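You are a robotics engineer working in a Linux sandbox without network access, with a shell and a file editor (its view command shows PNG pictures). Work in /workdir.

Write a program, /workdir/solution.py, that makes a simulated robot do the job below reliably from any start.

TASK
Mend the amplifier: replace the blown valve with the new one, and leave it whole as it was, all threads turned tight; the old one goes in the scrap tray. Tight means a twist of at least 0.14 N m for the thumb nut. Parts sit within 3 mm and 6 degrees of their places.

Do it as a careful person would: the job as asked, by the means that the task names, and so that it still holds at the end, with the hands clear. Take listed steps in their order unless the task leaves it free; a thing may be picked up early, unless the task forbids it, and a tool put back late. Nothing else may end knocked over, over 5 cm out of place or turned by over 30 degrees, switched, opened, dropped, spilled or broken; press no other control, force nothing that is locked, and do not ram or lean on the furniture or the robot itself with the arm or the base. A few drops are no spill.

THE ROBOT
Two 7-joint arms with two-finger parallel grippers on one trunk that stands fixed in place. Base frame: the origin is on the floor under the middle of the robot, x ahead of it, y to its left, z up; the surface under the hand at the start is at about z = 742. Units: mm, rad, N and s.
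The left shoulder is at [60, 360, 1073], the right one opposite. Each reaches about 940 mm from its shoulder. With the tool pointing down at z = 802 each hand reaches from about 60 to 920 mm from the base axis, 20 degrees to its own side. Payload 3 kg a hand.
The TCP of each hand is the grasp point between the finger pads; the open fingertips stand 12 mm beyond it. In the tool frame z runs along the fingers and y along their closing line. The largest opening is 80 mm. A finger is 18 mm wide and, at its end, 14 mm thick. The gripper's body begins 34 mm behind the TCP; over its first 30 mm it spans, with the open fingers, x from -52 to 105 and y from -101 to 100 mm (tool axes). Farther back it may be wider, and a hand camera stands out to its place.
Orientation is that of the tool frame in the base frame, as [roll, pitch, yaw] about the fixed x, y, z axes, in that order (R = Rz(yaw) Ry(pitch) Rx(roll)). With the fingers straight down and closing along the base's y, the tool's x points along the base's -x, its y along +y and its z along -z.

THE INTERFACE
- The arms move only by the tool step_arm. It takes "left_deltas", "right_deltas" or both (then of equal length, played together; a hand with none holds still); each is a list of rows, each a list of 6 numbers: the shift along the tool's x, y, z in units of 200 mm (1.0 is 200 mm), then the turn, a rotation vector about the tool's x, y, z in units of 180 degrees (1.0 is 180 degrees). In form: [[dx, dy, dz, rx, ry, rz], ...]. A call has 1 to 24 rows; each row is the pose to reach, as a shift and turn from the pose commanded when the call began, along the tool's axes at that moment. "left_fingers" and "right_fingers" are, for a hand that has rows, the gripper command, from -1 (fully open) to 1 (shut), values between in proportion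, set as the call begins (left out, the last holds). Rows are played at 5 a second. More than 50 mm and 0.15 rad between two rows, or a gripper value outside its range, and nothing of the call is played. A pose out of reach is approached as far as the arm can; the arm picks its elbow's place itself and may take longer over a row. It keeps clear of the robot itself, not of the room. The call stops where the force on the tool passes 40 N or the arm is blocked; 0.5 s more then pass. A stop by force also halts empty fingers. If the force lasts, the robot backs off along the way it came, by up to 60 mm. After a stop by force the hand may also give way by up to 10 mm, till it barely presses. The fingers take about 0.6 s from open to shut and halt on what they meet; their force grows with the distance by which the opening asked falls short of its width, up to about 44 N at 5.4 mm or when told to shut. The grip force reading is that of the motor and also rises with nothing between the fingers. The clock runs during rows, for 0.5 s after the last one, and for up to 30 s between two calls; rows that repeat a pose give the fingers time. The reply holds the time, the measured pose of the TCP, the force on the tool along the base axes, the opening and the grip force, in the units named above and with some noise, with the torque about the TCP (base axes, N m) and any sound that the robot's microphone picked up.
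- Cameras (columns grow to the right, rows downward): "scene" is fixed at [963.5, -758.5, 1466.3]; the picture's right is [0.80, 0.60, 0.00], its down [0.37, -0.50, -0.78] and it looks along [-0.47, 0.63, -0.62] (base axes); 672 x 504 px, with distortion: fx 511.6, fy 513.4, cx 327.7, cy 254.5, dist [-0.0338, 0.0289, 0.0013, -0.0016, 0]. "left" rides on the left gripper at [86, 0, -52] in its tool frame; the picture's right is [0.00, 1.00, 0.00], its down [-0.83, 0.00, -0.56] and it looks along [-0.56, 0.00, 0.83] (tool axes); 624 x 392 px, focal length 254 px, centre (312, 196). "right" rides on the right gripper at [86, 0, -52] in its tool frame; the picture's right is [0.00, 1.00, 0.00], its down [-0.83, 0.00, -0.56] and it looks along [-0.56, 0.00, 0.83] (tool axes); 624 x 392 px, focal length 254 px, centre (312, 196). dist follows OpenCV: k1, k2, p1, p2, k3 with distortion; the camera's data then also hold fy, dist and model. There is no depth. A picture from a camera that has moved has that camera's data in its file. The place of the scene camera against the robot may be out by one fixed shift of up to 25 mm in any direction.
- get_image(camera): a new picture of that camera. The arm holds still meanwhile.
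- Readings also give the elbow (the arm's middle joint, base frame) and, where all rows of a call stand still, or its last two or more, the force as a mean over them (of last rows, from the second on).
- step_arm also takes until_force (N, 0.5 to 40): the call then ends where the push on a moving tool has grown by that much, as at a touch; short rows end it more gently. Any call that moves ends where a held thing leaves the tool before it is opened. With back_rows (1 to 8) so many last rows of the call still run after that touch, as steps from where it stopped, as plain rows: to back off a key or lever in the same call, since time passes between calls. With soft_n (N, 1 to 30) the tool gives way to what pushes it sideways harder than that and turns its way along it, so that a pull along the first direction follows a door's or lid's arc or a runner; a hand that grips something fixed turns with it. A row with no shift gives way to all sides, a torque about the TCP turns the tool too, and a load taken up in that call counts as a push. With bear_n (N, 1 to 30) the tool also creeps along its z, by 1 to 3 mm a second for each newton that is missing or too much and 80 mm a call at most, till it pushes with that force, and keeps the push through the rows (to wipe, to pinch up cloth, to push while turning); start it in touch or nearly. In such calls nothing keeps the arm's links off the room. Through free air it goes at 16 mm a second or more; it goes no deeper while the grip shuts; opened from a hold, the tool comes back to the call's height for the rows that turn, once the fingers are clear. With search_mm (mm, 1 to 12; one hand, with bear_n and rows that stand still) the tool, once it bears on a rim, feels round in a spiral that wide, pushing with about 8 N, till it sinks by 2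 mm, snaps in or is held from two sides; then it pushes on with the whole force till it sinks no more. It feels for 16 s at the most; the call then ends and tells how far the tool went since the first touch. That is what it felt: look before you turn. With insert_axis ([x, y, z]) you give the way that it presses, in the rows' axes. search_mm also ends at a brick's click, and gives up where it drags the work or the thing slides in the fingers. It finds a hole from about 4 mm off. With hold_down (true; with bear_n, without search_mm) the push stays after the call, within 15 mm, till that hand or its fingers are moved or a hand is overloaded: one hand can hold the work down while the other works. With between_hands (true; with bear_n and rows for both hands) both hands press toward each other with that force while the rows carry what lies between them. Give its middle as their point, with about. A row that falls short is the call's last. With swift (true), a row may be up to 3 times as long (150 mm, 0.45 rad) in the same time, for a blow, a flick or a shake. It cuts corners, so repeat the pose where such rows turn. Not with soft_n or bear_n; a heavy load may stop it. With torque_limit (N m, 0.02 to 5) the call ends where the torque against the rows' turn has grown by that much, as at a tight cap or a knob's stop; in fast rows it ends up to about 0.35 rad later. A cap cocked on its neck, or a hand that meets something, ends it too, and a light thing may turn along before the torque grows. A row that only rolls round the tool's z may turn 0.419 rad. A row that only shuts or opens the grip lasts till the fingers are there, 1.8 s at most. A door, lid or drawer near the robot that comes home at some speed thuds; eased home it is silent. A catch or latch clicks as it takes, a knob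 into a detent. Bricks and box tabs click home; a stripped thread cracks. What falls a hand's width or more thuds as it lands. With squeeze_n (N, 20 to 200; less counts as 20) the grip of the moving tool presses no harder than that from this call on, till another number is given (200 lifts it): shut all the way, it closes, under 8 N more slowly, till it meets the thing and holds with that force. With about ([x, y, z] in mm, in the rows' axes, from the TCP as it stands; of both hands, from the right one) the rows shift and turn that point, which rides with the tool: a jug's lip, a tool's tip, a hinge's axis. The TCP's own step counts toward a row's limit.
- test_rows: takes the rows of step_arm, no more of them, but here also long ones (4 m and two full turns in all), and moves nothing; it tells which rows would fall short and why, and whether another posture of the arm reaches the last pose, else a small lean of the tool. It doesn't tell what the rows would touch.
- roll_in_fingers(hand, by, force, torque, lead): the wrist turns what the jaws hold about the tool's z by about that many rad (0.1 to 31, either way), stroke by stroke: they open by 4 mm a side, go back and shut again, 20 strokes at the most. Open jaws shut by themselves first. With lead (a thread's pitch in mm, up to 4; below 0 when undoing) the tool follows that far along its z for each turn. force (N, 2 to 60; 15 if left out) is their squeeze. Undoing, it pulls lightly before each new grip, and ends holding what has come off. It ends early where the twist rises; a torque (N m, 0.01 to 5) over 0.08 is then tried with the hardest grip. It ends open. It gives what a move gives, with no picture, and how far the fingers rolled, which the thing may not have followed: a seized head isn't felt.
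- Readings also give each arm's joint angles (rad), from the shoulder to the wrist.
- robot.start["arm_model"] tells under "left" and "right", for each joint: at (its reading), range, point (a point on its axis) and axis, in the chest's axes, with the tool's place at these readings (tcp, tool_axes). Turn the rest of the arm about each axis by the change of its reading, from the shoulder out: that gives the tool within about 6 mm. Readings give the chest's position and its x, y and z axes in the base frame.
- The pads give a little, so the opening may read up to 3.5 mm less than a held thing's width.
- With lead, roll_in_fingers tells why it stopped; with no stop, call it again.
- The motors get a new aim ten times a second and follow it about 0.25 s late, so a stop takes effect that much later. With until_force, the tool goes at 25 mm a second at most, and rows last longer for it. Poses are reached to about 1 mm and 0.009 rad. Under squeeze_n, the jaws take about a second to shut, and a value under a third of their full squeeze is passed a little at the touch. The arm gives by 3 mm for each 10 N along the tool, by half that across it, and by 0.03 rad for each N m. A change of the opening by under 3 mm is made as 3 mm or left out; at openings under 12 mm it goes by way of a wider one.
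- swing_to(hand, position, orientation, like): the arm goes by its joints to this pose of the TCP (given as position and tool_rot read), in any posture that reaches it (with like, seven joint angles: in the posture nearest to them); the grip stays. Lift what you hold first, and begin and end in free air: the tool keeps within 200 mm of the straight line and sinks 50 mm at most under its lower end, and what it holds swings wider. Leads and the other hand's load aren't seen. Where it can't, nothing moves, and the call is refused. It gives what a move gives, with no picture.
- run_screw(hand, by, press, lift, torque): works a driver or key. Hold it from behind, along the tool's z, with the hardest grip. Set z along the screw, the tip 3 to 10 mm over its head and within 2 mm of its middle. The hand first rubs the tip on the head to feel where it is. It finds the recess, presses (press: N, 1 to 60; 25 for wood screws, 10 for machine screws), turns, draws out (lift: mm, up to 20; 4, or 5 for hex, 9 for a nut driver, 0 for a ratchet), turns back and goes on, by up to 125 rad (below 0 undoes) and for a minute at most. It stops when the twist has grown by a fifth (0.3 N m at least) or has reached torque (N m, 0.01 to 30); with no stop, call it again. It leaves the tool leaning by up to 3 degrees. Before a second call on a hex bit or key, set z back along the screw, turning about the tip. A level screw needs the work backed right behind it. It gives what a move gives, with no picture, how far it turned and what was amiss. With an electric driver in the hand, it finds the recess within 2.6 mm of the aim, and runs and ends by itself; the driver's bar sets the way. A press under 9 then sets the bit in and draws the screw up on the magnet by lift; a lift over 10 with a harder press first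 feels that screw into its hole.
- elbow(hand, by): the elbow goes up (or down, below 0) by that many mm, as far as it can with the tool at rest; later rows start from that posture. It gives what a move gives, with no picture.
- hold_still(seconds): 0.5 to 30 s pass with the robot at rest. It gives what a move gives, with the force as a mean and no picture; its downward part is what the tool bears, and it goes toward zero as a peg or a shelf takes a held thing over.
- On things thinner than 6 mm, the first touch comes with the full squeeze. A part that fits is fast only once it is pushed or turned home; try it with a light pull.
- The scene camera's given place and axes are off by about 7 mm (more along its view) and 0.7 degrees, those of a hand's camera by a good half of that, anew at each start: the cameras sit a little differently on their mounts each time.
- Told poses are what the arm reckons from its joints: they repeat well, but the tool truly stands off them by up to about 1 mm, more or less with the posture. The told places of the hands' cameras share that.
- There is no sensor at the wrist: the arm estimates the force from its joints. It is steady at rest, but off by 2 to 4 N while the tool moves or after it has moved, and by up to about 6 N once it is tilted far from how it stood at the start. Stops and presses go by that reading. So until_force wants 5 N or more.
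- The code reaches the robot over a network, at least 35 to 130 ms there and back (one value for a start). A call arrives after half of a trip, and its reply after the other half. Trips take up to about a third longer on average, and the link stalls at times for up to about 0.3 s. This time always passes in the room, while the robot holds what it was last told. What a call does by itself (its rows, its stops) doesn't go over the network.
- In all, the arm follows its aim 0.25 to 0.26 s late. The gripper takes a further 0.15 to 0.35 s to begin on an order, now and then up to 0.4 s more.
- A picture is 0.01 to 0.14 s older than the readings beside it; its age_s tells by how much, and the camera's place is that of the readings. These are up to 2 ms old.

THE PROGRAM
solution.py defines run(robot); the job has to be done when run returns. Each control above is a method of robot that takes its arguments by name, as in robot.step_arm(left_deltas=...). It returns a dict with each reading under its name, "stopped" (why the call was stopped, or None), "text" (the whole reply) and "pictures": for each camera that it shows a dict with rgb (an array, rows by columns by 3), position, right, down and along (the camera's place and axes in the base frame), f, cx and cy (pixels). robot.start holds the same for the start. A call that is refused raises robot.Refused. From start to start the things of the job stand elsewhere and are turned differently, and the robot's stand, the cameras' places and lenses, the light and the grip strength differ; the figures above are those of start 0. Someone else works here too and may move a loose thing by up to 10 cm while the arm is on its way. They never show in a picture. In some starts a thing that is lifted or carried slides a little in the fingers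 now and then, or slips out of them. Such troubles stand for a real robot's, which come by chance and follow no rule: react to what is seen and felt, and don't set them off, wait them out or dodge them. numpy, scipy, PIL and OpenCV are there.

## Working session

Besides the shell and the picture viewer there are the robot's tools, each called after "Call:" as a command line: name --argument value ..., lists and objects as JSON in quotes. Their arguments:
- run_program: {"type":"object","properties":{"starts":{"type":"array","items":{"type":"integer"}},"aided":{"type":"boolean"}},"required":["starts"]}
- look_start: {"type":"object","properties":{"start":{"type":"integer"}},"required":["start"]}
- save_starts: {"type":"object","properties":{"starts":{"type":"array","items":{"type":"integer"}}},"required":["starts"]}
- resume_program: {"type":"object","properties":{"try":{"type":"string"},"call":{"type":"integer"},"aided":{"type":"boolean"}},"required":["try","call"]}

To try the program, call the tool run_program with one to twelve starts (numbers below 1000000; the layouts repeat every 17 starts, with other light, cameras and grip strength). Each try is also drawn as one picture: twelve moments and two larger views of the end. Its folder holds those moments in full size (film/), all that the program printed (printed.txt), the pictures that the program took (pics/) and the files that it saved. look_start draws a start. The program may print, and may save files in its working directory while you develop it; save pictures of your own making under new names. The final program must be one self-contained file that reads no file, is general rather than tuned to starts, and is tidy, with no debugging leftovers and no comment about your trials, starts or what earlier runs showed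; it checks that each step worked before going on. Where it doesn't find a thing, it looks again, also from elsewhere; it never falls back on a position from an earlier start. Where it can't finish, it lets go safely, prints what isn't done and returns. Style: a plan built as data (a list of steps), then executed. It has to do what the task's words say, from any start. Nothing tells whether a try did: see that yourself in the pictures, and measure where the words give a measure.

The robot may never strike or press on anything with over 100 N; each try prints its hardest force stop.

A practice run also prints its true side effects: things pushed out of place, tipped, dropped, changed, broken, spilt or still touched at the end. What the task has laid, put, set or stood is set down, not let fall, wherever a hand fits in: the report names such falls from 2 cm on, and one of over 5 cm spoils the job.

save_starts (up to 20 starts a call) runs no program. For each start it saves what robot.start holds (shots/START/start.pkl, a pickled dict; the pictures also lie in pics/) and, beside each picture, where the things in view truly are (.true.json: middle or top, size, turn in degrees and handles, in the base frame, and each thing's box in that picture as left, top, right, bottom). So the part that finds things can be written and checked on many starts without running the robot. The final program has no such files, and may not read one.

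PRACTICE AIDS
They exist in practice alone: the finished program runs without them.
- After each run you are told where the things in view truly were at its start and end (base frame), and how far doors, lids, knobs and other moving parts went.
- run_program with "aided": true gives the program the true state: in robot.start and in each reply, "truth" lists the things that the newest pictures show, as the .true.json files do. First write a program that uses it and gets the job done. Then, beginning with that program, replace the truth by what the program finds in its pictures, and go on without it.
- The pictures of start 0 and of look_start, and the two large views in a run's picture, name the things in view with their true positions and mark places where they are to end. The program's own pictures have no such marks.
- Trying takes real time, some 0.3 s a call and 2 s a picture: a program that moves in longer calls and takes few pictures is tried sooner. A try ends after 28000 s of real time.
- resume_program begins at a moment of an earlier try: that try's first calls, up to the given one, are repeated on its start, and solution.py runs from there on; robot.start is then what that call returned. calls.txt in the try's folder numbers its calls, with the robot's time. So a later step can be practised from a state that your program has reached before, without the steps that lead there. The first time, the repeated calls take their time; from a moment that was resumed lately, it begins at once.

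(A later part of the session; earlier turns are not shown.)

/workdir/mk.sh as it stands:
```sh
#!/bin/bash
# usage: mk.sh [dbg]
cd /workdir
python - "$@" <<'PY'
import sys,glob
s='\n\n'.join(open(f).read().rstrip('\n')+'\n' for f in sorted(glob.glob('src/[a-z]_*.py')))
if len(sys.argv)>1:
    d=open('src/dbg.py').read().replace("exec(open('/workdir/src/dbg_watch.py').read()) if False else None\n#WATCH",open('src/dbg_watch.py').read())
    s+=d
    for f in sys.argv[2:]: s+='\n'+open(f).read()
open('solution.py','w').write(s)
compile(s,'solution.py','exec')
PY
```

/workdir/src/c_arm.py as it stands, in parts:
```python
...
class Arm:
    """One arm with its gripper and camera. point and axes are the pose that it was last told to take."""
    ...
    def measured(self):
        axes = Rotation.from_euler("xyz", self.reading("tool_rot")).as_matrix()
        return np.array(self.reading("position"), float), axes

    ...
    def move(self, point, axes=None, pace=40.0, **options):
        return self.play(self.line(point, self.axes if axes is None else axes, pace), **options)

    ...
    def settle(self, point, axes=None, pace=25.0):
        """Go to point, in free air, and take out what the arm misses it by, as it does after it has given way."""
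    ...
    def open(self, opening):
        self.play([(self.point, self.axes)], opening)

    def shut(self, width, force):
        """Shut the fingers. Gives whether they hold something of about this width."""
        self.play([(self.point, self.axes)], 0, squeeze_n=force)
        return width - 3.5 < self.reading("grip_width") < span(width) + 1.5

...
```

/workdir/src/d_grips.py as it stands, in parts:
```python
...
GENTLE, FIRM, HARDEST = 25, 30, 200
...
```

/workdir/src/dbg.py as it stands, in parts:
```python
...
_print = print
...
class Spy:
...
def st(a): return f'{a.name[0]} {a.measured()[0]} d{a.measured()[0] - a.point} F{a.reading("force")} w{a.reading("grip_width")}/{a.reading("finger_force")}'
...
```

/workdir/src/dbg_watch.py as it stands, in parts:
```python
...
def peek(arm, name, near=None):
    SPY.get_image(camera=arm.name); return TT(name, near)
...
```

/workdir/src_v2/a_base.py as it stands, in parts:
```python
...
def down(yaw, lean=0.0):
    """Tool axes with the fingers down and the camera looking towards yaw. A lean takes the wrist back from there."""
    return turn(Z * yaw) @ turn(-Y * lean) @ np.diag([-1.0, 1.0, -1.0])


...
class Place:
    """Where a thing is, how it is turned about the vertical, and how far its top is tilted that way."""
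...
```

Call:
run_program --starts '[1,2,3,5,6,7,9,10,11,12,13,14]' --aided true

```text
start 1: the program ran to its end; ended at 760 s after 478 calls; force stops 0; side effects: none; picture: runs/029_start1/film.png
truly, at the start (base frame, mm): valve amplifier middle [756.0, 161.0, 817.0], turned -78.0 degrees; valve cage middle [774.0, 111.0, 856.0], turned -78.0 degrees; new valve middle [523.0, -326.0, 765.0], turned -88.0 degrees; thumb nut middle [761.0, 172.0, 893.0], turned -78.0 degrees; thumb nut middle [786.0, 51.0, 893.0], turned -78.0 degrees; blown valve middle [774.0, 111.0, 842.0], turned -78.0 degrees; scrap tray top [410.0, -284.0, 754.0], turned 31.0 degrees; leaflet middle [799.0, -280.0, 873.0], turned -90.0 degrees; plywood job board middle [437.0, -282.0, 754.0], turned -95.0 degrees; orange duster middle [520.0, 82.0, 762.0], its own corners [[569.0, 114.0, 741.0], [595.0, 42.0, 743.0], [475.0, 112.0, 771.0], [455.0, 155.0, 741.0]], 20% lying open; scrap tray middle [410.0, -284.0, 762.0], turned 31.0 degrees; tailpiece middle [457.0, 255.0, 747.0], turned -90.0 degrees; pick tin middle [378.0, 95.0, 770.0], turned -90.0 degrees; finger guard middle [566.0, 328.0, 755.0], turned -90.0 degrees; polish bottle middle [370.0, 20.0, 792.0], turned -90.0 degrees; pickup ring middle [447.0, 321.0, 744.0], turned -90.0 degrees
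truly, at the end (base frame, mm): valve amplifier middle [756.0, 161.0, 817.0], turned -78.0 degrees; valve cage middle [774.0, 111.0, 856.0], turned -78.0 degrees; new valve middle [773.0, 112.0, 842.0], turned -77.0 degrees; thumb nut middle [594.0, 180.0, 746.0], turned -95.0 degrees; thumb nut middle [630.0, -55.0, 748.0], turned -113.0 degrees; blown valve middle [408.0, -279.0, 769.0], turned 116.0 degrees; scrap tray top [410.0, -284.0, 754.0], turned 31.0 degrees; orange duster middle [520.0, 82.0, 762.0], its own corners [[569.0, 114.0, 741.0], [595.0, 42.0, 743.0], [475.0, 112.0, 771.0], [455.0, 155.0, 741.0]], 20% lying open; finger guard middle [566.0, 328.0, 755.0], turned -90.0 degrees; guard rest middle [567.0, 330.0, 747.0], turned -90.0 degrees; scrap tray middle [410.0, -284.0, 762.0], turned 31.0 degrees; tailpiece middle [457.0, 255.0, 747.0], turned -90.0 degrees; plywood job board middle [437.0, -282.0, 754.0], turned -95.0 degrees; maple caddy middle [435.0, -658.0, 753.0], turned -90.0 degrees; leaflet middle [799.0, -280.0, 873.0], turned -90.0 degrees; pick tin middle [378.0, 95.0, 770.0], turned -90.0 degrees
('drop', 'cage', 1, 30, 10)
Trouble while I tried to put the cage aside: the cage slipped out of the left hand.
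The amplifier is mended.

start 2: the program ran to its end; ended at 751 s after 477 calls; force stops 0; side effects: none; picture: runs/029_start2/film.png
truly, at the start (base frame, mm): valve amplifier middle [754.0, 33.0, 817.0], turned -125.0 degrees; valve cage middle [730.0, -13.0, 856.0], turned -125.0 degrees; new valve middle [419.0, -395.0, 765.0], turned -30.0 degrees; thumb nut middle [765.0, 38.0, 893.0], turned -125.0 degrees; thumb nut middle [695.0, -64.0, 893.0], turned -125.0 degrees; blown valve middle [730.0, -13.0, 842.0], turned -125.0 degrees; scrap tray top [575.0, -537.0, 752.0], turned -9.0 degrees; finger guard middle [566.0, 128.0, 755.0], turned -90.0 degrees; guard rest middle [567.0, 130.0, 747.0], turned -90.0 degrees; polish bottle middle [370.0, -180.0, 792.0], turned -90.0 degrees; pickup ring middle [447.0, 197.0, 744.0], turned -90.0 degrees; pickup ring middle [447.0, 121.0, 744.0], turned -90.0 degrees; tailpiece middle [457.0, 55.0, 747.0], turned -90.0 degrees; fret oil bottle middle [301.0, -180.0, 783.0], turned -90.0 degrees; orange duster middle [520.0, -118.0, 762.0], its own corners [[569.0, -86.0, 741.0], [595.0, -158.0, 743.0], [475.0, -88.0, 771.0], [455.0, -45.0, 741.0]], 20% lying open; pick tin middle [378.0, -105.0, 770.0], turned -90.0 degrees
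truly, at the end (base frame, mm): valve amplifier middle [754.0, 33.0, 817.0], turned -125.0 degrees; valve cage middle [730.0, -13.0, 856.0], turned -124.0 degrees; new valve middle [730.0, -13.0, 842.0], turned -123.0 degrees; thumb nut middle [540.0, 1.0, 746.0], turned -60.0 degrees; thumb nut middle [559.0, 217.0, 746.0], turned 112.0 degrees; blown valve middle [585.0, -532.0, 767.0], turned 57.0 degrees; scrap tray top [575.0, -537.0, 752.0], turned -9.0 degrees; finger guard middle [566.0, 128.0, 755.0], turned -90.0 degrees; guard rest middle [567.0, 130.0, 747.0], turned -90.0 degrees; orange duster middle [520.0, -118.0, 761.0], its own corners [[569.0, -86.0, 741.0], [595.0, -158.0, 743.0], [475.0, -88.0, 771.0], [455.0, -45.0, 741.0]], 20% lying open; tailpiece middle [457.0, 55.0, 747.0], turned -90.0 degrees; plywood job board middle [455.0, -475.0, 754.0], turned -91.0 degrees; pickup ring middle [447.0, 121.0, 744.0], turned -90.0 degrees; pickup ring middle [447.0, 197.0, 744.0], turned -90.0 degrees; pick tin middle [378.0, -105.0, 770.0], turned -90.0 degrees; scrap tray middle [576.0, -537.0, 760.0], turned -9.0 degrees
('drop', 'cage', 1, 70, 10)
Trouble while I tried to put the cage aside: the cage slipped out of the left hand.
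The amplifier is mended.

start 3: the program ran to its end; ended at 5474 s after 3070 calls; force stops 0; side effects: none; picture: runs/029_start3/film.png
truly, at the start (base frame, mm): valve amplifier middle [793.0, 145.0, 817.0], turned -116.0 degrees; valve cage middle [777.0, 95.0, 856.0], turned -116.0 degrees; new valve middle [416.0, -618.0, 762.0], turned -40.0 degrees; thumb nut middle [804.0, 151.0, 893.0], turned -116.0 degrees; thumb nut middle [751.0, 39.0, 893.0], turned -116.0 degrees; blown valve middle [777.0, 95.0, 842.0], turned -116.0 degrees; scrap tray top [461.0, -254.0, 754.0], turned -2.0 degrees; scrap tray middle [461.0, -254.0, 762.0], turned -2.0 degrees; leaflet middle [799.0, -380.0, 873.0], turned -90.0 degrees; plywood job board middle [422.0, -378.0, 754.0], turned -90.0 degrees; finger guard middle [566.0, 228.0, 755.0], turned -90.0 degrees; guard rest middle [567.0, 230.0, 747.0], turned -90.0 degrees; polish bottle middle [370.0, -80.0, 792.0], turned -90.0 degrees; pickup ring middle [447.0, 221.0, 744.0], turned -90.0 degrees; pickup ring middle [447.0, 297.0, 744.0], turned -90.0 degrees; tailpiece middle [457.0, 155.0, 747.0], turned -90.0 degrees
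truly, at the end (base frame, mm): valve amplifier middle [793.0, 145.0, 817.0], turned -116.0 degrees; valve cage middle [616.0, 208.0, 793.0], turned -131.0 degrees; new valve middle [416.0, -618.0, 762.0], turned -40.0 degrees; thumb nut middle [601.0, 109.0, 746.0], turned -165.0 degrees; thumb nut middle [639.0, 9.0, 746.0], turned -114.0 degrees; blown valve middle [777.0, 95.0, 842.0], turned -116.0 degrees; scrap tray top [461.0, -254.0, 754.0], turned -2.0 degrees; plywood job board middle [422.0, -378.0, 754.0], turned -90.0 degrees; pickup ring middle [447.0, 297.0, 744.0], turned -90.0 degrees; scrap tray middle [461.0, -254.0, 762.0], turned -2.0 degrees; covered pickup middle [335.0, 221.0, 753.0], turned -90.0 degrees; pickup ring middle [447.0, 221.0, 744.0], turned -90.0 degrees
('drop', 'cage', 1, 180, 10)
Trouble while I tried to put the cage aside: the cage slipped out of the left hand.
Trouble while I tried to put the cage aside: I cannot find the cage.
Trouble while I tried to put the cage aside: I cannot find the cage.
Trouble while I tried to put the cage aside: I cannot find the cage.
Trouble while I tried to put the cage aside: I cannot find the cage.
Trouble while I tried to put the cage aside: I cannot find the cage.
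Stopped. Not done: put the cage aside; lay the blown valve in the scrap tray; fit the new valve; put the cage back.

start 5: the program ran to its end; ended at 900 s after 572 calls; force stops 0; side effects: none; picture: runs/029_start5/film.png
truly, at the start (base frame, mm): valve amplifier middle [747.0, 50.0, 817.0], turned -111.0 degrees; valve cage middle [735.0, -1.0, 856.0], turned -111.0 degrees; new valve middle [627.0, -413.0, 758.0], turned -179.0 degrees; thumb nut middle [758.0, 57.0, 893.0], turned -111.0 degrees; thumb nut middle [712.0, -58.0, 893.0], turned -111.0 degrees; blown valve middle [735.0, -1.0, 842.0], turned -111.0 degrees; scrap tray top [376.0, -387.0, 754.0], turned 40.0 degrees; plywood job board middle [455.0, -382.0, 754.0], turned -99.0 degrees; scrap tray middle [376.0, -387.0, 762.0], turned 40.0 degrees; tailpiece middle [457.0, 155.0, 747.0], turned -90.0 degrees; polish bottle middle [370.0, -80.0, 792.0], turned -90.0 degrees; finger guard middle [566.0, 229.0, 755.0], turned -90.0 degrees; leaflet middle [799.0, -380.0, 873.0], turned -90.0 degrees; pickup ring middle [447.0, 221.0, 744.0], turned -90.0 degrees; guard rest middle [567.0, 230.0, 747.0], turned -90.0 degrees; orange duster middle [520.0, -18.0, 762.0], its own corners [[569.0, 14.0, 741.0], [595.0, -58.0, 743.0], [475.0, 12.0, 771.0], [455.0, 55.0, 741.0]], 20% lying open
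truly, at the end (base frame, mm): valve amplifier middle [745.0, 51.0, 817.0], turned -112.0 degrees; valve cage middle [731.0, -1.0, 856.0], turned -113.0 degrees; new valve middle [732.0, 0.0, 843.0], turned -115.0 degrees; thumb nut middle [640.0, 199.0, 746.0], turned -159.0 degrees; thumb nut middle [577.0, 109.0, 746.0], turned -139.0 degrees; blown valve middle [382.0, -389.0, 769.0], turned -44.0 degrees; scrap tray top [376.0, -387.0, 754.0], turned 40.0 degrees; orange duster middle [520.0, -18.0, 762.0], its own corners [[569.0, 14.0, 741.0], [595.0, -58.0, 743.0], [475.0, 12.0, 771.0], [455.0, 55.0, 741.0]], 20% lying open; finger guard middle [566.0, 229.0, 755.0], turned -90.0 degrees; guard rest middle [567.0, 230.0, 747.0], turned -90.0 degrees; scrap tray middle [376.0, -387.0, 762.0], turned 40.0 degrees; tailpiece middle [457.0, 155.0, 747.0], turned -90.0 degrees; plywood job board middle [455.0, -382.0, 754.0], turned -99.0 degrees; pick tin middle [378.0, -5.0, 770.0], turned -90.0 degrees; polish bottle middle [370.0, -80.0, 792.0], turned -90.0 degrees; leaflet middle [799.0, -380.0, 873.0], turned -90.0 degrees
('drop', 'cage', 2, 25, 10)
Trouble while I tried to put the cage back: the cage slipped out of the left hand.
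The amplifier is mended.

start 6: the program ran to its end; ended at 4538 s after 2942 calls; force stops 5, the hardest at 40 N; side effects: none; picture: runs/029_start6/film.png
truly, at the start (base frame, mm): valve amplifier middle [760.0, 212.0, 817.0], turned -82.0 degrees; valve cage middle [774.0, 161.0, 856.0], turned -82.0 degrees; new valve middle [582.0, -348.0, 762.0], turned 77.0 degrees; thumb nut middle [765.0, 223.0, 893.0], turned -82.0 degrees; thumb nut middle [782.0, 100.0, 893.0], turned -82.0 degrees; blown valve middle [774.0, 161.0, 842.0], turned -82.0 degrees; scrap tray top [524.0, -178.0, 754.0], turned -21.0 degrees; finger guard middle [616.0, 278.0, 755.0], turned -90.0 degrees; scrap tray middle [524.0, -178.0, 762.0], turned -21.0 degrees; guard rest middle [617.0, 280.0, 747.0], turned -90.0 degrees; pickup ring middle [497.0, 271.0, 744.0], turned -90.0 degrees; pickup ring middle [497.0, 347.0, 744.0], turned -90.0 degrees; tailpiece middle [507.0, 205.0, 747.0], turned -90.0 degrees; polish bottle middle [420.0, -30.0, 792.0], turned -90.0 degrees; plywood job board middle [461.0, -317.0, 754.0], turned -90.0 degrees; fret oil bottle middle [351.0, -30.0, 783.0], turned -90.0 degrees
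truly, at the end (base frame, mm): valve amplifier middle [760.0, 212.0, 817.0], turned -82.0 degrees; valve cage middle [423.0, 136.0, 788.0], turned -32.0 degrees; new valve middle [582.0, -348.0, 762.0], turned 77.0 degrees; thumb nut middle [522.0, 153.0, 746.0], turned -41.0 degrees; thumb nut middle [603.0, 125.0, 746.0], turned -70.0 degrees; blown valve middle [711.0, 137.0, 811.0], turned -63.0 degrees; scrap tray top [524.0, -178.0, 754.0], turned -21.0 degrees; pickup ring middle [497.0, 347.0, 744.0], turned -90.0 degrees; plywood job board middle [461.0, -317.0, 754.0], turned -90.0 degrees; covered pickup middle [385.0, 271.0, 753.0], turned -90.0 degrees; pickup ring middle [497.0, 271.0, 744.0], turned -90.0 degrees; bridge middle [385.0, 210.0, 746.0], turned -90.0 degrees; maple caddy middle [485.0, -708.0, 753.0], turned -90.0 degrees
('drop', 'blown valve', 1, 20, 9)
Trouble while I tried to lay the blown valve in the scrap tray: the blown valve slipped out of the left hand.
Trouble while I tried to lay the blown valve in the scrap tray: the right hand was stopped in row 10 (right hand): the f
Trouble while I tried to lay the blown valve in the scrap tray: the right hand was stopped in row 9 (right hand): the fo
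Trouble while I tried to lay the blown valve in the scrap tray: the right hand was stopped in row 2 (right hand): the fo
Trouble while I tried to lay the blown valve in the scrap tray: the right hand was stopped in row 10 (right hand): the f
Trouble while I tried to lay the blown valve in the scrap tray: the right hand was stopped in row 2 (right hand): the fo
Stopped. Not done: lay the blown valve in the scrap tray; fit the new valve.

start 7: the program ran to its end; ended at 4622 s after 2973 calls; force stops 0; side effects: none; picture: runs/029_start7/film.png
truly, at the start (base frame, mm): valve amplifier middle [786.0, -107.0, 817.0], turned -107.0 degrees; valve cage middle [778.0, -159.0, 856.0], turned -107.0 degrees; new valve middle [373.0, -698.0, 765.0], turned 114.0 degrees; thumb nut middle [796.0, -99.0, 893.0], turned -107.0 degrees; thumb nut middle [760.0, -218.0, 893.0], turned -107.0 degrees; blown valve middle [778.0, -159.0, 842.0], turned -107.0 degrees; scrap tray top [485.0, -553.0, 754.0], turned 176.0 degrees; tailpiece middle [457.0, -45.0, 747.0], turned -90.0 degrees; finger guard middle [566.0, 29.0, 755.0], turned -90.0 degrees; pickup ring middle [447.0, 21.0, 744.0], turned -90.0 degrees; guard rest middle [567.0, 30.0, 747.0], turned -90.0 degrees; pickup ring middle [447.0, 97.0, 744.0], turned -90.0 degrees; covered pickup middle [335.0, 21.0, 753.0], turned -90.0 degrees; bridge middle [335.0, -40.0, 746.0], turned -90.0 degrees; pick tin middle [378.0, -205.0, 770.0], turned -90.0 degrees; orange duster middle [520.0, -218.0, 762.0], its own corners [[569.0, -186.0, 741.0], [595.0, -258.0, 743.0], [475.0, -188.0, 771.0], [455.0, -145.0, 741.0]], 20% lying open
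truly, at the end (base frame, mm): valve amplifier middle [786.0, -107.0, 817.0], turned -107.0 degrees; valve cage middle [667.0, -1.0, 788.0], turned 121.0 degrees; new valve middle [373.0, -698.0, 765.0], turned 114.0 degrees; thumb nut middle [603.0, -82.0, 746.0], turned -113.0 degrees; thumb nut middle [613.0, -361.0, 748.0], turned -113.0 degrees; blown valve middle [733.0, -146.0, 840.0], turned -107.0 degrees; scrap tray top [485.0, -553.0, 754.0], turned 176.0 degrees; scrap tray middle [485.0, -553.0, 762.0], turned 176.0 degrees; polish bottle middle [370.0, -280.0, 792.0], turned -90.0 degrees; plywood job board middle [413.0, -590.0, 754.0], turned -92.0 degrees; fret oil bottle middle [301.0, -280.0, 783.0], turned -90.0 degrees; pick tin middle [378.0, -205.0, 770.0], turned -90.0 degrees; wax jar middle [301.0, -205.0, 765.0], turned -90.0 degrees; orange duster middle [520.0, -218.0, 762.0], its own corners [[569.0, -186.0, 741.0], [595.0, -258.0, 743.0], [475.0, -188.0, 771.0], [455.0, -145.0, 741.0]], 20% lying open
('drop', 'blown valve', 1, 55, 9)
Trouble while I tried to lay the blown valve in the scrap tray: the blown valve slipped out of the right hand.
Trouble while I tried to lay the blown valve in the scrap tray: I cannot find the blown valve.
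Trouble while I tried to lay the blown valve in the scrap tray: I cannot find the blown valve.
Trouble while I tried to lay the blown valve in the scrap tray: I cannot find the blown valve.
Trouble while I tried to lay the blown valve in the scrap tray: I cannot find the blown valve.
Trouble while I tried to lay the blown valve in the scrap tray: I cannot find the blown valve.
Stopped. Not done: lay the blown valve in the scrap tray; fit the new valve.

start 9: the program ran to its end; ended at 5239 s after 3302 calls; force stops 0; side effects: blown valve was dropped, not set down; picture: runs/029_start9/film.png
truly, at the start (base frame, mm): valve amplifier middle [777.0, -51.0, 817.0], turned -79.0 degrees; valve cage middle [794.0, -101.0, 856.0], turned -79.0 degrees; new valve middle [473.0, -523.0, 765.0], turned 81.0 degrees; thumb nut middle [782.0, -40.0, 893.0], turned -79.0 degrees; thumb nut middle [805.0, -162.0, 893.0], turned -79.0 degrees; blown valve middle [794.0, -101.0, 842.0], turned -79.0 degrees; scrap tray top [460.0, -653.0, 754.0], turned -162.0 degrees; polish bottle middle [420.0, -230.0, 792.0], turned -90.0 degrees; fret oil bottle middle [351.0, -230.0, 783.0], turned -90.0 degrees; finger guard middle [616.0, 79.0, 755.0], turned -90.0 degrees; guard rest middle [617.0, 80.0, 747.0], turned -90.0 degrees; pick tin middle [428.0, -155.0, 770.0], turned -90.0 degrees; plywood job board middle [559.0, -535.0, 754.0], turned -84.0 degrees; pickup ring middle [497.0, 147.0, 744.0], turned -90.0 degrees; orange duster middle [570.0, -168.0, 762.0], its own corners [[619.0, -136.0, 741.0], [645.0, -208.0, 743.0], [525.0, -138.0, 771.0], [505.0, -95.0, 741.0]], 20% lying open; pickup ring middle [497.0, 71.0, 744.0], turned -90.0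 degrees
truly, at the end (base frame, mm): valve amplifier middle [778.0, -52.0, 817.0], turned -79.0 degrees; valve cage middle [441.0, -63.0, 788.0], turned -142.0 degrees; new valve middle [473.0, -523.0, 765.0], turned 81.0 degrees; thumb nut middle [622.0, -62.0, 746.0], turned -109.0 degrees; thumb nut middle [605.0, -332.0, 756.0], turned -140.0 degrees; blown valve middle [621.0, -105.0, 756.0], turned -91.0 degrees; scrap tray top [460.0, -653.0, 754.0], turned -162.0 degrees; scrap tray middle [460.0, -653.0, 761.0], turned -162.0 degrees; polish bottle middle [420.0, -230.0, 792.0], turned -90.0 degrees; plywood job board middle [559.0, -535.0, 754.0], turned -84.0 degrees; fret oil bottle middle [351.0, -230.0, 783.0], turned -90.0 degrees
('drop', 'blown valve', 1, 130, 9)
Trouble while I tried to lay the blown valve in the scrap tray: the blown valve slipped out of the right hand.
Trouble while I tried to lay the blown valve in the scrap tray: I cannot find the blown valve.
Trouble while I tried to lay the blown valve in the scrap tray: I cannot find the blown valve.
Trouble while I tried to lay the blown valve in the scrap tray: I cannot find the blown valve.
Trouble while I tried to lay the blown valve in the scrap tray: I cannot find the blown valve.
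Trouble while I tried to lay the blown valve in the scrap tray: I cannot find the blown valve.
Stopped. Not done: lay the blown valve in the scrap tray; fit the new valve.

start 10: the program ran to its end; ended at 703 s after 442 calls; force stops 0; side effects: none; picture: runs/029_start10/film.png
truly, at the start (base frame, mm): valve amplifier middle [740.0, 276.0, 817.0], turned -67.0 degrees; valve cage middle [766.0, 231.0, 856.0], turned -67.0 degrees; new valve middle [398.0, -292.0, 765.0], turned 57.0 degrees; thumb nut middle [742.0, 288.0, 893.0], turned -67.0 degrees; thumb nut middle [790.0, 174.0, 893.0], turned -67.0 degrees; blown valve middle [766.0, 231.0, 842.0], turned -67.0 degrees; scrap tray top [359.0, -142.0, 754.0], turned -136.0 degrees; scrap tray middle [359.0, -142.0, 762.0], turned -136.0 degrees; polish bottle middle [370.0, 120.0, 792.0], turned -90.0 degrees; pick tin middle [378.0, 195.0, 770.0], turned -90.0 degrees; plywood job board middle [428.0, -168.0, 754.0], turned -87.0 degrees; tailpiece middle [457.0, 355.0, 747.0], turned -90.0 degrees; fret oil bottle middle [301.0, 120.0, 783.0], turned -90.0 degrees; orange duster middle [520.0, 182.0, 762.0], its own corners [[569.0, 214.0, 741.0], [595.0, 142.0, 743.0], [475.0, 212.0, 771.0], [455.0, 255.0, 741.0]], 20% lying open; wax jar middle [301.0, 195.0, 765.0], turned -90.0 degrees; bridge middle [335.0, 360.0, 746.0], turned -90.0 degrees
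truly, at the end (base frame, mm): valve amplifier middle [739.0, 276.0, 817.0], turned -68.0 degrees; valve cage middle [585.0, 289.0, 788.0], turned -38.0 degrees; new valve middle [769.0, 232.0, 843.0], turned -66.0 degrees; thumb nut middle [621.0, 137.0, 746.0], turned -98.0 degrees; thumb nut middle [630.0, 46.0, 748.0], turned -105.0 degrees; blown valve middle [358.0, -135.0, 769.0], turned 128.0 degrees; scrap tray top [359.0, -142.0, 754.0], turned -136.0 degrees; orange duster middle [520.0, 182.0, 762.0], its own corners [[569.0, 214.0, 741.0], [595.0, 142.0, 743.0], [475.0, 212.0, 771.0], [455.0, 255.0, 741.0]], 20% lying open; finger guard middle [566.0, 428.0, 755.0], turned -90.0 degrees; guard rest middle [567.0, 430.0, 747.0], turned -90.0 degrees; tailpiece middle [457.0, 355.0, 747.0], turned -90.0 degrees; maple caddy middle [435.0, -558.0, 753.0], turned -90.0 degrees; pickup ring middle [447.0, 421.0, 744.0], turned -90.0 degrees; pick tin middle [378.0, 195.0, 770.0], turned -90.0 degrees; leaflet middle [799.0, -180.0, 873.0], turned -90.0 degrees; polish bottle middle [370.0, 120.0, 792.0], turned -90.0 degrees
('lie', 'scrap tray', 1, (60, 60), 9)
Trouble while I tried to lay the blown valve in the scrap tray: the blown valve met something before it was down.
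The amplifier is mended.

start 11: the program ran to its end; ended at 951 s after 624 calls; force stops 0; side effects: none; picture: runs/029_start11/film.png
truly, at the start (base frame, mm): valve amplifier middle [718.0, -27.0, 817.0], turned -104.0 degrees; valve cage middle [713.0, -79.0, 856.0], turned -104.0 degrees; new valve middle [474.0, -418.0, 765.0], turned 144.0 degrees; thumb nut middle [727.0, -19.0, 893.0], turned -104.0 degrees; thumb nut middle [698.0, -140.0, 893.0], turned -104.0 degrees; blown valve middle [713.0, -79.0, 842.0], turned -104.0 degrees; scrap tray top [378.0, -432.0, 754.0], turned -105.0 degrees; scrap tray middle [378.0, -432.0, 762.0], turned -105.0 degrees; polish bottle middle [370.0, -180.0, 792.0], turned -90.0 degrees; fret oil bottle middle [301.0, -180.0, 783.0], turned -90.0 degrees; plywood job board middle [422.0, -476.0, 754.0], turned -95.0 degrees; pick tin middle [378.0, -105.0, 770.0], turned -90.0 degrees; wax jar middle [301.0, -105.0, 765.0], turned -90.0 degrees; orange duster middle [520.0, -118.0, 762.0], its own corners [[569.0, -86.0, 741.0], [595.0, -158.0, 743.0], [475.0, -88.0, 771.0], [455.0, -45.0, 741.0]], 20% lying open
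truly, at the end (base frame, mm): valve amplifier middle [717.0, -28.0, 817.0], turned -104.0 degrees; valve cage middle [576.0, 1.0, 788.0], turned -145.0 degrees; new valve middle [712.0, -80.0, 842.0], turned -105.0 degrees; thumb nut middle [468.0, 9.0, 746.0], turned -46.0 degrees; thumb nut middle [604.0, -253.0, 748.0], turned -168.0 degrees; blown valve middle [377.0, -431.0, 769.0], turned -9.0 degrees; scrap tray top [378.0, -432.0, 754.0], turned -105.0 degrees; orange duster middle [520.0, -118.0, 762.0], its own corners [[569.0, -86.0, 741.0], [595.0, -158.0, 743.0], [475.0, -88.0, 771.0], [455.0, -45.0, 741.0]], 20% lying open; finger guard middle [566.0, 129.0, 755.0], turned -90.0 degrees; guard rest middle [567.0, 130.0, 747.0], turned -90.0 degrees; tailpiece middle [457.0, 55.0, 747.0], turned -90.0 degrees; pick tin middle [378.0, -105.0, 770.0], turned -90.0 degrees; pickup ring middle [447.0, 121.0, 744.0], turned -90.0 degrees; polish bottle middle [370.0, -180.0, 792.0], turned -90.0 degrees; leaflet middle [799.0, -480.0, 873.0], turned -90.0 degrees; pickup ring middle [447.0, 197.0, 744.0], turned -90.0 degrees
('lie', 'new valve', 1, (-50, 60), 9)
Trouble while I tried to fit the new valve: the right hand missed the new valve.
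The amplifier is mended.

start 12: the program ran to its end; ended at 284 s after 186 calls; force stops 0; side effects: cage nut is still touched; picture: runs/029_start12/film.png
truly, at the start (base frame, mm): valve amplifier middle [716.0, -4.0, 817.0], turned -87.0 degrees; valve cage middle [725.0, -55.0, 856.0], turned -87.0 degrees; new valve middle [362.0, -706.0, 765.0], turned -126.0 degrees; thumb nut middle [722.0, 7.0, 893.0], turned -87.0 degrees; thumb nut middle [728.0, -117.0, 893.0], turned -87.0 degrees; blown valve middle [725.0, -55.0, 842.0], turned -87.0 degrees; scrap tray top [571.0, -536.0, 753.0], turned 14.0 degrees; plywood job board middle [451.0, -489.0, 754.0], turned -88.0 degrees; scrap tray middle [572.0, -536.0, 761.0], turned 14.0 degrees; finger guard middle [566.0, 128.0, 755.0], turned -90.0 degrees; leaflet middle [799.0, -480.0, 873.0], turned -90.0 degrees; guard rest middle [567.0, 130.0, 747.0], turned -90.0 degrees
truly, at the end (base frame, mm): valve amplifier middle [716.0, -4.0, 817.0], turned -87.0 degrees; valve cage middle [725.0, -55.0, 856.0], turned -87.0 degrees; new valve middle [362.0, -706.0, 765.0], turned -126.0 degrees; thumb nut middle [662.0, 6.0, 990.0], turned -36.0 degrees; thumb nut middle [728.0, -117.0, 893.0], turned -87.0 degrees; blown valve middle [725.0, -55.0, 842.0], turned -87.0 degrees; scrap tray top [571.0, -536.0, 753.0], turned 14.0 degrees; finger guard middle [566.0, 128.0, 755.0], turned -90.0 degrees; guard rest middle [567.0, 130.0, 747.0], turned -90.0 degrees; orange duster middle [520.0, -118.0, 762.0], its own corners [[569.0, -86.0, 741.0], [595.0, -158.0, 743.0], [475.0, -88.0, 771.0], [455.0, -45.0, 741.0]], 20% lying open; tailpiece middle [457.0, 55.0, 747.0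], turned -90.0 degrees; pickup ring middle [447.0, 121.0, 744.0], turned -90.0 degrees; plywood job board middle [451.0, -489.0, 754.0], turned -88.0 degrees; pick tin middle [378.0, -105.0, 770.0], turned -90.0 degrees; pickup ring middle [447.0, 197.0, 744.0], turned -90.0 degrees; scrap tray middle [572.0, -536.0, 761.0], turned 14.0 degrees
('drop', 'thumb nut', 1, 8, 7)
Trouble while I tried to put the far thumb nut aside: the thumb nut slipped out of the right hand.
Trouble while I tried to put the far thumb nut aside: I see no bare spot for the thumb nut.
Trouble while I tried to put the far thumb nut aside: I see no bare spot for the thumb nut.
Trouble while I tried to put the far thumb nut aside: I see no bare spot for the thumb nut.
Trouble while I tried to put the far thumb nut aside: I see no bare spot for the thumb nut.
Trouble while I tried to put the far thumb nut aside: I see no bare spot for the thumb nut.
Trouble while I tried to let go: I see no bare spot for the thumb nut.
Trouble while I tried to let go: I see no bare spot for the thumb nut.
Trouble while I tried to let go: I see no bare spot for the thumb nut.
Trouble while I tried to let go: I see no bare spot for the thumb nut.
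Trouble while I tried to let go: I see no bare spot for the thumb nut.
Trouble while I tried to let go: I see no bare spot for the thumb nut.
Stopped. Not done: put the far thumb nut aside; unscrew the near thumb nut; put the near thumb nut aside; put the cage a

start 13: the program ran to its end; ended at 393 s after 281 calls; force stops 0; side effects: none; picture: runs/029_start13/film.png
truly, at the start (base frame, mm): valve amplifier middle [770.0, -71.0, 817.0], turned -130.0 degrees; valve cage middle [742.0, -115.0, 856.0], turned -130.0 degrees; new valve middle [558.0, -619.0, 765.0], turned 179.0 degrees; thumb nut middle [782.0, -68.0, 893.0], turned -130.0 degrees; thumb nut middle [702.0, -163.0, 893.0], turned -130.0 degrees; blown valve middle [742.0, -115.0, 842.0], turned -130.0 degrees; scrap tray top [407.0, -638.0, 754.0], turned -33.0 degrees; polish bottle middle [370.0, -280.0, 792.0], turned -90.0 degrees; fret oil bottle middle [301.0, -280.0, 783.0], turned -90.0 degrees; pick tin middle [378.0, -205.0, 770.0], turned -90.0 degrees; wax jar middle [301.0, -205.0, 765.0], turned -90.0 degrees; orange duster middle [520.0, -218.0, 762.0], its own corners [[569.0, -186.0, 741.0], [595.0, -258.0, 743.0], [475.0, -188.0, 771.0], [455.0, -145.0, 741.0]], 20% lying open; plywood job board middle [497.0, -583.0, 754.0], turned -86.0 degrees
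truly, at the end (base frame, mm): valve amplifier middle [770.0, -71.0, 817.0], turned -130.0 degrees; valve cage middle [742.0, -115.0, 856.0], turned -130.0 degrees; new valve middle [558.0, -619.0, 765.0], turned 179.0 degrees; thumb nut middle [752.0, -42.0, 802.0], turned -117.0 degrees; thumb nut middle [702.0, -163.0, 893.0], turned -130.0 degrees; blown valve middle [742.0, -115.0, 842.0], turned -130.0 degrees; scrap tray top [407.0, -638.0, 754.0], turned -33.0 degrees; polish bottle middle [370.0, -280.0, 792.0], turned -90.0 degrees; fret oil bottle middle [301.0, -280.0, 783.0], turned -90.0 degrees; scrap tray middle [407.0, -638.0, 762.0], turned -33.0 degrees; plywood job board middle [497.0, -583.0, 754.0], turned -86.0 degrees; pick tin middle [378.0, -205.0, 770.0], turned -90.0 degrees; wax jar middle [301.0, -205.0, 765.0], turned -90.0 degrees; orange duster middle [520.0, -218.0, 762.0], its own corners [[569.0, -186.0, 741.0], [595.0, -258.0, 743.0], [475.0, -188.0, 771.0], [455.0, -145.0, 741.0]], 20% lying open
('drop', 'thumb nut', 1, 45, 7)
Trouble while I tried to put the far thumb nut aside: the thumb nut slipped out of the right hand.
Trouble while I tried to put the far thumb nut aside: the hand has no room beside the thumb nut.
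Trouble while I tried to put the far thumb nut aside: the hand has no room beside the thumb nut.
Trouble while I tried to put the far thumb nut aside: the hand has no room beside the thumb nut.
Trouble while I tried to put the far thumb nut aside: the hand has no room beside the thumb nut.
Trouble while I tried to put the far thumb nut aside: the hand has no room beside the thumb nut.
Stopped. Not done: put the far thumb nut aside; unscrew the near thumb nut; put the near thumb nut aside; put the cage a

start 14: the program ran to its end; ended at 5160 s after 3325 calls; force stops 0; side effects: new valve on the floor; picture: runs/029_start14/film.png
truly, at the start (base frame, mm): valve amplifier middle [747.0, -21.0, 817.0], turned -94.0 degrees; valve cage middle [750.0, -73.0, 856.0], turned -94.0 degrees; new valve middle [371.0, -578.0, 765.0], turned -114.0 degrees; thumb nut middle [755.0, -11.0, 893.0], turned -94.0 degrees; thumb nut middle [746.0, -135.0, 893.0], turned -94.0 degrees; blown valve middle [750.0, -73.0, 842.0], turned -94.0 degrees; scrap tray top [542.0, -398.0, 754.0], turned 39.0 degrees; polish bottle middle [420.0, -230.0, 792.0], turned -90.0 degrees; fret oil bottle middle [351.0, -230.0, 783.0], turned -90.0 degrees; pick tin middle [428.0, -155.0, 770.0], turned -90.0 degrees; finger guard middle [616.0, 78.0, 755.0], turned -90.0 degrees; wax jar middle [351.0, -155.0, 765.0], turned -90.0 degrees; guard rest middle [617.0, 80.0, 747.0], turned -90.0 degrees; pickup ring middle [497.0, 71.0, 744.0], turned -90.0 degrees; orange duster middle [570.0, -168.0, 762.0], its own corners [[619.0, -136.0, 741.0], [645.0, -208.0, 743.0], [525.0, -138.0, 771.0], [505.0, -95.0, 741.0]], 20% lying open; pickup ring middle [497.0,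 147.0, 744.0], turned -90.0 degrees
truly, at the end (base frame, mm): valve amplifier middle [747.0, -21.0, 817.0], turned -94.0 degrees; valve cage middle [622.0, -82.0, 788.0], turned 176.0 degrees; thumb nut middle [542.0, -36.0, 746.0], turned 162.0 degrees; thumb nut middle [658.0, -307.0, 748.0], turned -99.0 degrees; blown valve middle [541.0, -398.0, 769.0], turned -43.0 degrees; scrap tray top [542.0, -398.0, 754.0], turned 39.0 degrees; plywood job board middle [451.0, -526.0, 754.0], turned -90.0 degrees; scrap tray middle [542.0, -398.0, 762.0], turned 39.0 degrees; polish bottle middle [420.0, -230.0, 792.0], turned -90.0 degrees; fret oil bottle middle [351.0, -230.0, 783.0], turned -90.0 degrees
('drop', 'new valve', 1, 90, 9)
Trouble while I tried to fit the new valve: the new valve slipped out of the right hand.
Trouble while I tried to fit the new valve: I cannot find the new valve.
Trouble while I tried to fit the new valve: I cannot find the new valve.
Trouble while I tried to fit the new valve: I cannot find the new valve.
Trouble while I tried to fit the new valve: I cannot find the new valve.
Trouble while I tried to fit the new valve: I cannot find the new valve.
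Stopped. Not done: fit the new valve.
```

```bash
cd /workdir; for s in 1 2 5 10 11; do echo == $s; sed -n '/^8 fit/,$p' runs/029_start$s/log.txt | grep -E "follow|touched|before|__init__|heard|STOP|!!|lower|fit_held" | tail -12 | sed -e 's/ cage \[.* new / new /' | cut -c1-200; done
```

```text
== 1
    [388 p32] __init__: <stripe sc 0.92 ang -19 aside -0.4 along 3.3> off_key -12.1 truth [([500.0, 5.0, 1031.0], -176.0, 89)]
    [394 p33] follow: <[772.8 111.4   0. ] -77.8> new [([771.0, 112.0, 977.0], -92.0, 1)]
    [394 p33] __init__: <stripe sc 1.26 ang -20 aside -0.5 along 3.1> off_key -15.0 truth [([771.0, 112.0, 977.0], -92.0, 1)]
    [399 p33] feel: touched l [774.1 111.3 870.2] d[1.2 0.2 0. ] F[3.2, -2.4, 0.4] w27.8/29.0
      [400] heard: snap
    [400 p33] feel: touched l [773.8 111.3 863. ] d[ 1.6 -0.  -0.1] F[5.1, 1.1, 0.9] w27.8/29.1
    before [([773.0, 111.0, 842.0], -77.0, 0)] l [773.2 111.3 862.9] d[-0.1  0.1 -0.1] F[2.8, 0.1, 1.7] w38.7/0.1 [[756.0, 161.0, 817.0]]
    [426 p35] __init__: <stripe sc 0.99 ang -3 aside -0.0 along -1.1> off_key 1.5 truth [([773.0, 112.0, 842.0], -77.0, 1)]
    [429 p36] follow: <[773.1 111.5   0. ] -77.7> new [([773.0, 112.0, 842.0], -77.0, 1)]
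    [460 p40] fit_held_cage: above 0.64 turn 0.20 truth [([773.0, 113.0, 962.0], -78.0, 0)]
    [474 p40] lower: -0.4 l [773.2 111.2 892.4] d[ 0.1 -0.4  0. ] F[0.7, 0.6, 3.6] w45.5/26.2
    [476 p41] fit_held_cage: above 1.01 turn 0.30 truth [([774.0, 111.0, 856.0], -78.0, 0)]
== 2
    [385 p30] feel: touched l [729.8 -14.5 874. ] d[ 0.5 -0.8  0. ] F[-0.8, -1.7, 0.6] w27.7/29.8
      [386] heard: snap
    [386 p30] feel: touched l [729.9 -14.1 867.9] d[ 1.1 -0.7 -0.1] F[-1.4, -2.5, 1.0] w27.7/30.2
    before [([730.0, -13.0, 842.0], -123.0, 1)] l [729.5 -13.7 868.2] d[ 0.  -0.3  0.3] F[-3.6, -0.9, 0.8] w38.7/0.2 [[754.0, 33.0, 817.0]]
    [411 p32] __init__: <stripe sc 0.92 ang 4 aside 0.1 along -0.5> off_key 1.2 truth [([730.0, -13.0, 842.0], -123.0, 1)]
    [414 p33] follow: <[729.7 -12.4   0. ] -124.4> new [([730.0, -13.0, 842.0], -123.0, 1)]
    [447 p37] fit_held_cage: above 0.41 turn 2.60 truth [([729.0, -13.0, 962.0], -124.0, 0)]
    [462 p37] feel: touched l [730.5 -11.9 901.8] d[0.1 0.4 0. ] F[-2.4, -0.8, -0.8] w45.5/30.2
    [462 p37] lower: 8.9 l [730.5 -11.9 901.8] d[0.1 0.4 0. ] F[-2.4, -0.8, -0.8] w45.5/30.2
    [464 p38] fit_held_cage: above 0.40 turn 0.30 truth [([729.0, -13.0, 865.0], -127.0, 0)]
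    [473 p38] lower: 0.0 l [730.7 -12.5 893. ] d[ 0.3 -0.2  0. ] F[-0.2, -1.8, 1.5] w45.5/29.7
    [475 p39] fit_held_cage: above 0.50 turn -0.20 truth [([730.0, -14.0, 856.0], -124.0, 0)]
== 5
    [489 p38] follow: <[730.6  -1.3   0. ] -112.8> new [([732.0, 0.0, 843.0], -115.0, 1)]
    [492 p39] follow: <[730.7  -1.5   0. ] -112.8> new [([732.0, 0.0, 843.0], -115.0, 1)]
    [537 p46] fit_held_cage: above 0.60 turn 0.30 truth [([730.0, -2.0, 962.0], -112.0, 1)]
    [545 p46] feel: touched l [731.9  -1.2 902.1] d[0.9 1.  0. ] F[1.6, 1.6, 1.7] w45.5/25.5
    [545 p46] lower: 9.1 l [731.9  -1.2 902.1] d[0.9 1.  0. ] F[1.6, 1.6, 1.7] w45.5/25.5
    [547 p47] fit_held_cage: above 0.68 turn 0.30 truth [([730.0, -2.0, 865.0], -112.0, 0)]
    [557 p47] feel: touched l [731.8  -1.2 902.2] d[0.7 0.8 0.4] F[0.8, -0.4, 1.4] w45.5/25.4
    [557 p47] lower: 9.3 l [731.8  -1.2 902.2] d[0.7 0.8 0.4] F[0.8, -0.4, 1.4] w45.5/25.4
    [559 p48] fit_held_cage: above 0.80 turn -0.20 truth [([730.0, -1.0, 864.0], -112.0, 0)]
    [568 p48] feel: touched l [732.3  -0.5 894. ] d[1.3 1.4 0. ] F[1.7, 3.0, -0.8] w45.5/25.5
    [568 p48] lower: 1.2 l [732.3  -0.5 894. ] d[1.3 1.4 0. ] F[1.7, 3.0, -0.8] w45.5/25.5
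    [570 p49] fit_held_cage: above 0.73 turn 0.50 truth [([731.0, -1.0, 856.0], -113.0, 0)]
== 10
    [412 p40] __init__: <stripe sc 1.01 ang -16 aside 0.7 along -1.9> off_key -22.0 truth [([500.0, 1.0, 1029.0], -179.0, 90)]
    [418 p41] follow: <[766.5 229.3   0. ] -67.6> new [([765.0, 230.0, 971.0], -83.0, 0)]
    [418 p41] __init__: <stripe sc 1.29 ang -16 aside 0.3 along -2.1> off_key -15.5 truth [([765.0, 230.0, 971.0], -83.0, 0)]
    [426 p41] feel: touched l [766.6 229.9 875.7] d[0.2 0.4 0. ] F[1.3, 0.2, -0.4] w27.7/26.2
      [427] heard: snap
    [427 p41] feel: touched l [766.5 229.5 869.5] d[ 0.7 -0.2 -0.1] F[1.3, -0.4, 1.6] w27.7/26.0
    before [([766.0, 230.0, 842.0], -67.0, 0)] l [766.2 229.7 869.1] d[-0.1  0.1 -0.5] F[1.1, -1.0, 0.8] w38.7/0.1 [[739.0, 276.0, 817.0]]
    [442 p43] __init__: <stripe sc 1.23 ang 4 aside -0.3 along 5.4> off_key 4.0 truth [([769.0, 232.0, 843.0], -66.0, 6)]
== 11
   !! Trouble the right hand missed the new valve | take:857 < grasp:1225 < grasp:1878 < pick:1211 < take_valve:1623 < <lambda>:1731
    [451 p42] lower: -0.3 r [ 480.  -324.2  767.7] d[0.6 0.6 0. ] F[0.6, -1.9, 0.1] w27.3/28.4
    [528 p46] __init__: <stripe sc 0.25 ang -33 aside -1.1 along -12.6> off_key 14.2 truth [([500.0, -2.0, 1030.0], 0.0, 90)]
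    [547 p47] __init__: <stripe sc 0.81 ang 45 aside -1.4 along 1.1> off_key 14.0 truth [([500.0, -1.0, 1031.0], 0.0, 90)]
    [582 p48] __init__: <stripe sc 0.69 ang -7 aside -0.7 along 1.7> off_key 14.9 truth [([500.0, -2.0, 1030.0], 0.0, 90)]
    [588 p49] follow: <[711.9 -80.5   0. ] -104.3> new [([710.0, -80.0, 976.0], -107.0, 0)]
    [588 p49] __init__: <stripe sc 1.31 ang -5 aside -0.5 along 0.5> off_key -2.5 truth [([710.0, -80.0, 976.0], -107.0, 0)]
    [596 p49] feel: touched r [713.1 -81.  873.1] d[1.3 0.  0. ] F[2.5, 0.4, -0.4] w28.7/25.2
      [597] heard: snap
    [597 p49] feel: touched r [713.2 -80.4 865.8] d[ 2.   0.9 -0.2] F[3.2, 1.5, -0.1] w28.3/25.9
    before [([712.0, -80.0, 842.0], -105.0, 1)] r [712.1 -80.9 865.7] d[ 0.   0.  -0.1] F[2.4, -0.6, 0.2] w38.5/0.1 [[717.0, -28.0, 817.0]]
    [624 p51] __init__: <stripe sc 0.98 ang -4 aside -0.0 along 1.1> off_key -1.3 truth [([712.0, -80.0, 842.0], -105.0, 0)]
```

```bash
cd /workdir; sed -n 424,443p runs/029_start10/calls.txt | tr '\n' ';'; cat > dev/x5.py <<'E'
def run(robot):
    global SPY
    SPY = Spy(robot)
    arm = Arm.__new__(Arm); arm.robot, arm.name, arm.side, arm.held = SPY, 'left', 1, None
    arm.reply = SPY.hold_still(seconds=0.5); arm.point, arm.axes = arm.measured()
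    arm.shoulder = np.array([60., 360, 1073]); arm.roll_range = (-2.85, 2.85)
    amp = Place([766.5, 229.3, 0], math.radians(-67.6))
    def show(tag): _print(tag, peek(arm, 'new valve'), st(arm), round(math.degrees(arm.yaw())))
    show('start'); point = amp(Z * 868.5)
    for yaw in [amp.yaw, amp.yaw + math.pi / 2] * 3:
        arm.move(point, down(yaw), 25.0); show('moved')
        arm.settle(point, down(yaw)); show('settled')
        arm.shut(29, FIRM); show('shut')
        arm.open(44); show('open')
E
./mk.sh dbg dev/x5.py
```

```text
424 676.7 s hold_still;425 677.5 s step_arm;426 680.2 s step_arm;427 683.1 s step_arm;428 683.8 s step_arm;429 685.0 s hold_still;430 686.1 s step_arm;431 686.1 s get_image;432 689.7 s step_arm;433 690.9 s hold_still;434 692.9 s step_arm;435 694.1 s step_arm;436 695.6 s step_arm;437 696.8 s hold_still;438 698.9 s step_arm;439 700.0 s step_arm;440 701.6 s step_arm;441 702.7 s hold_still;442 702.8 s get_image;
```

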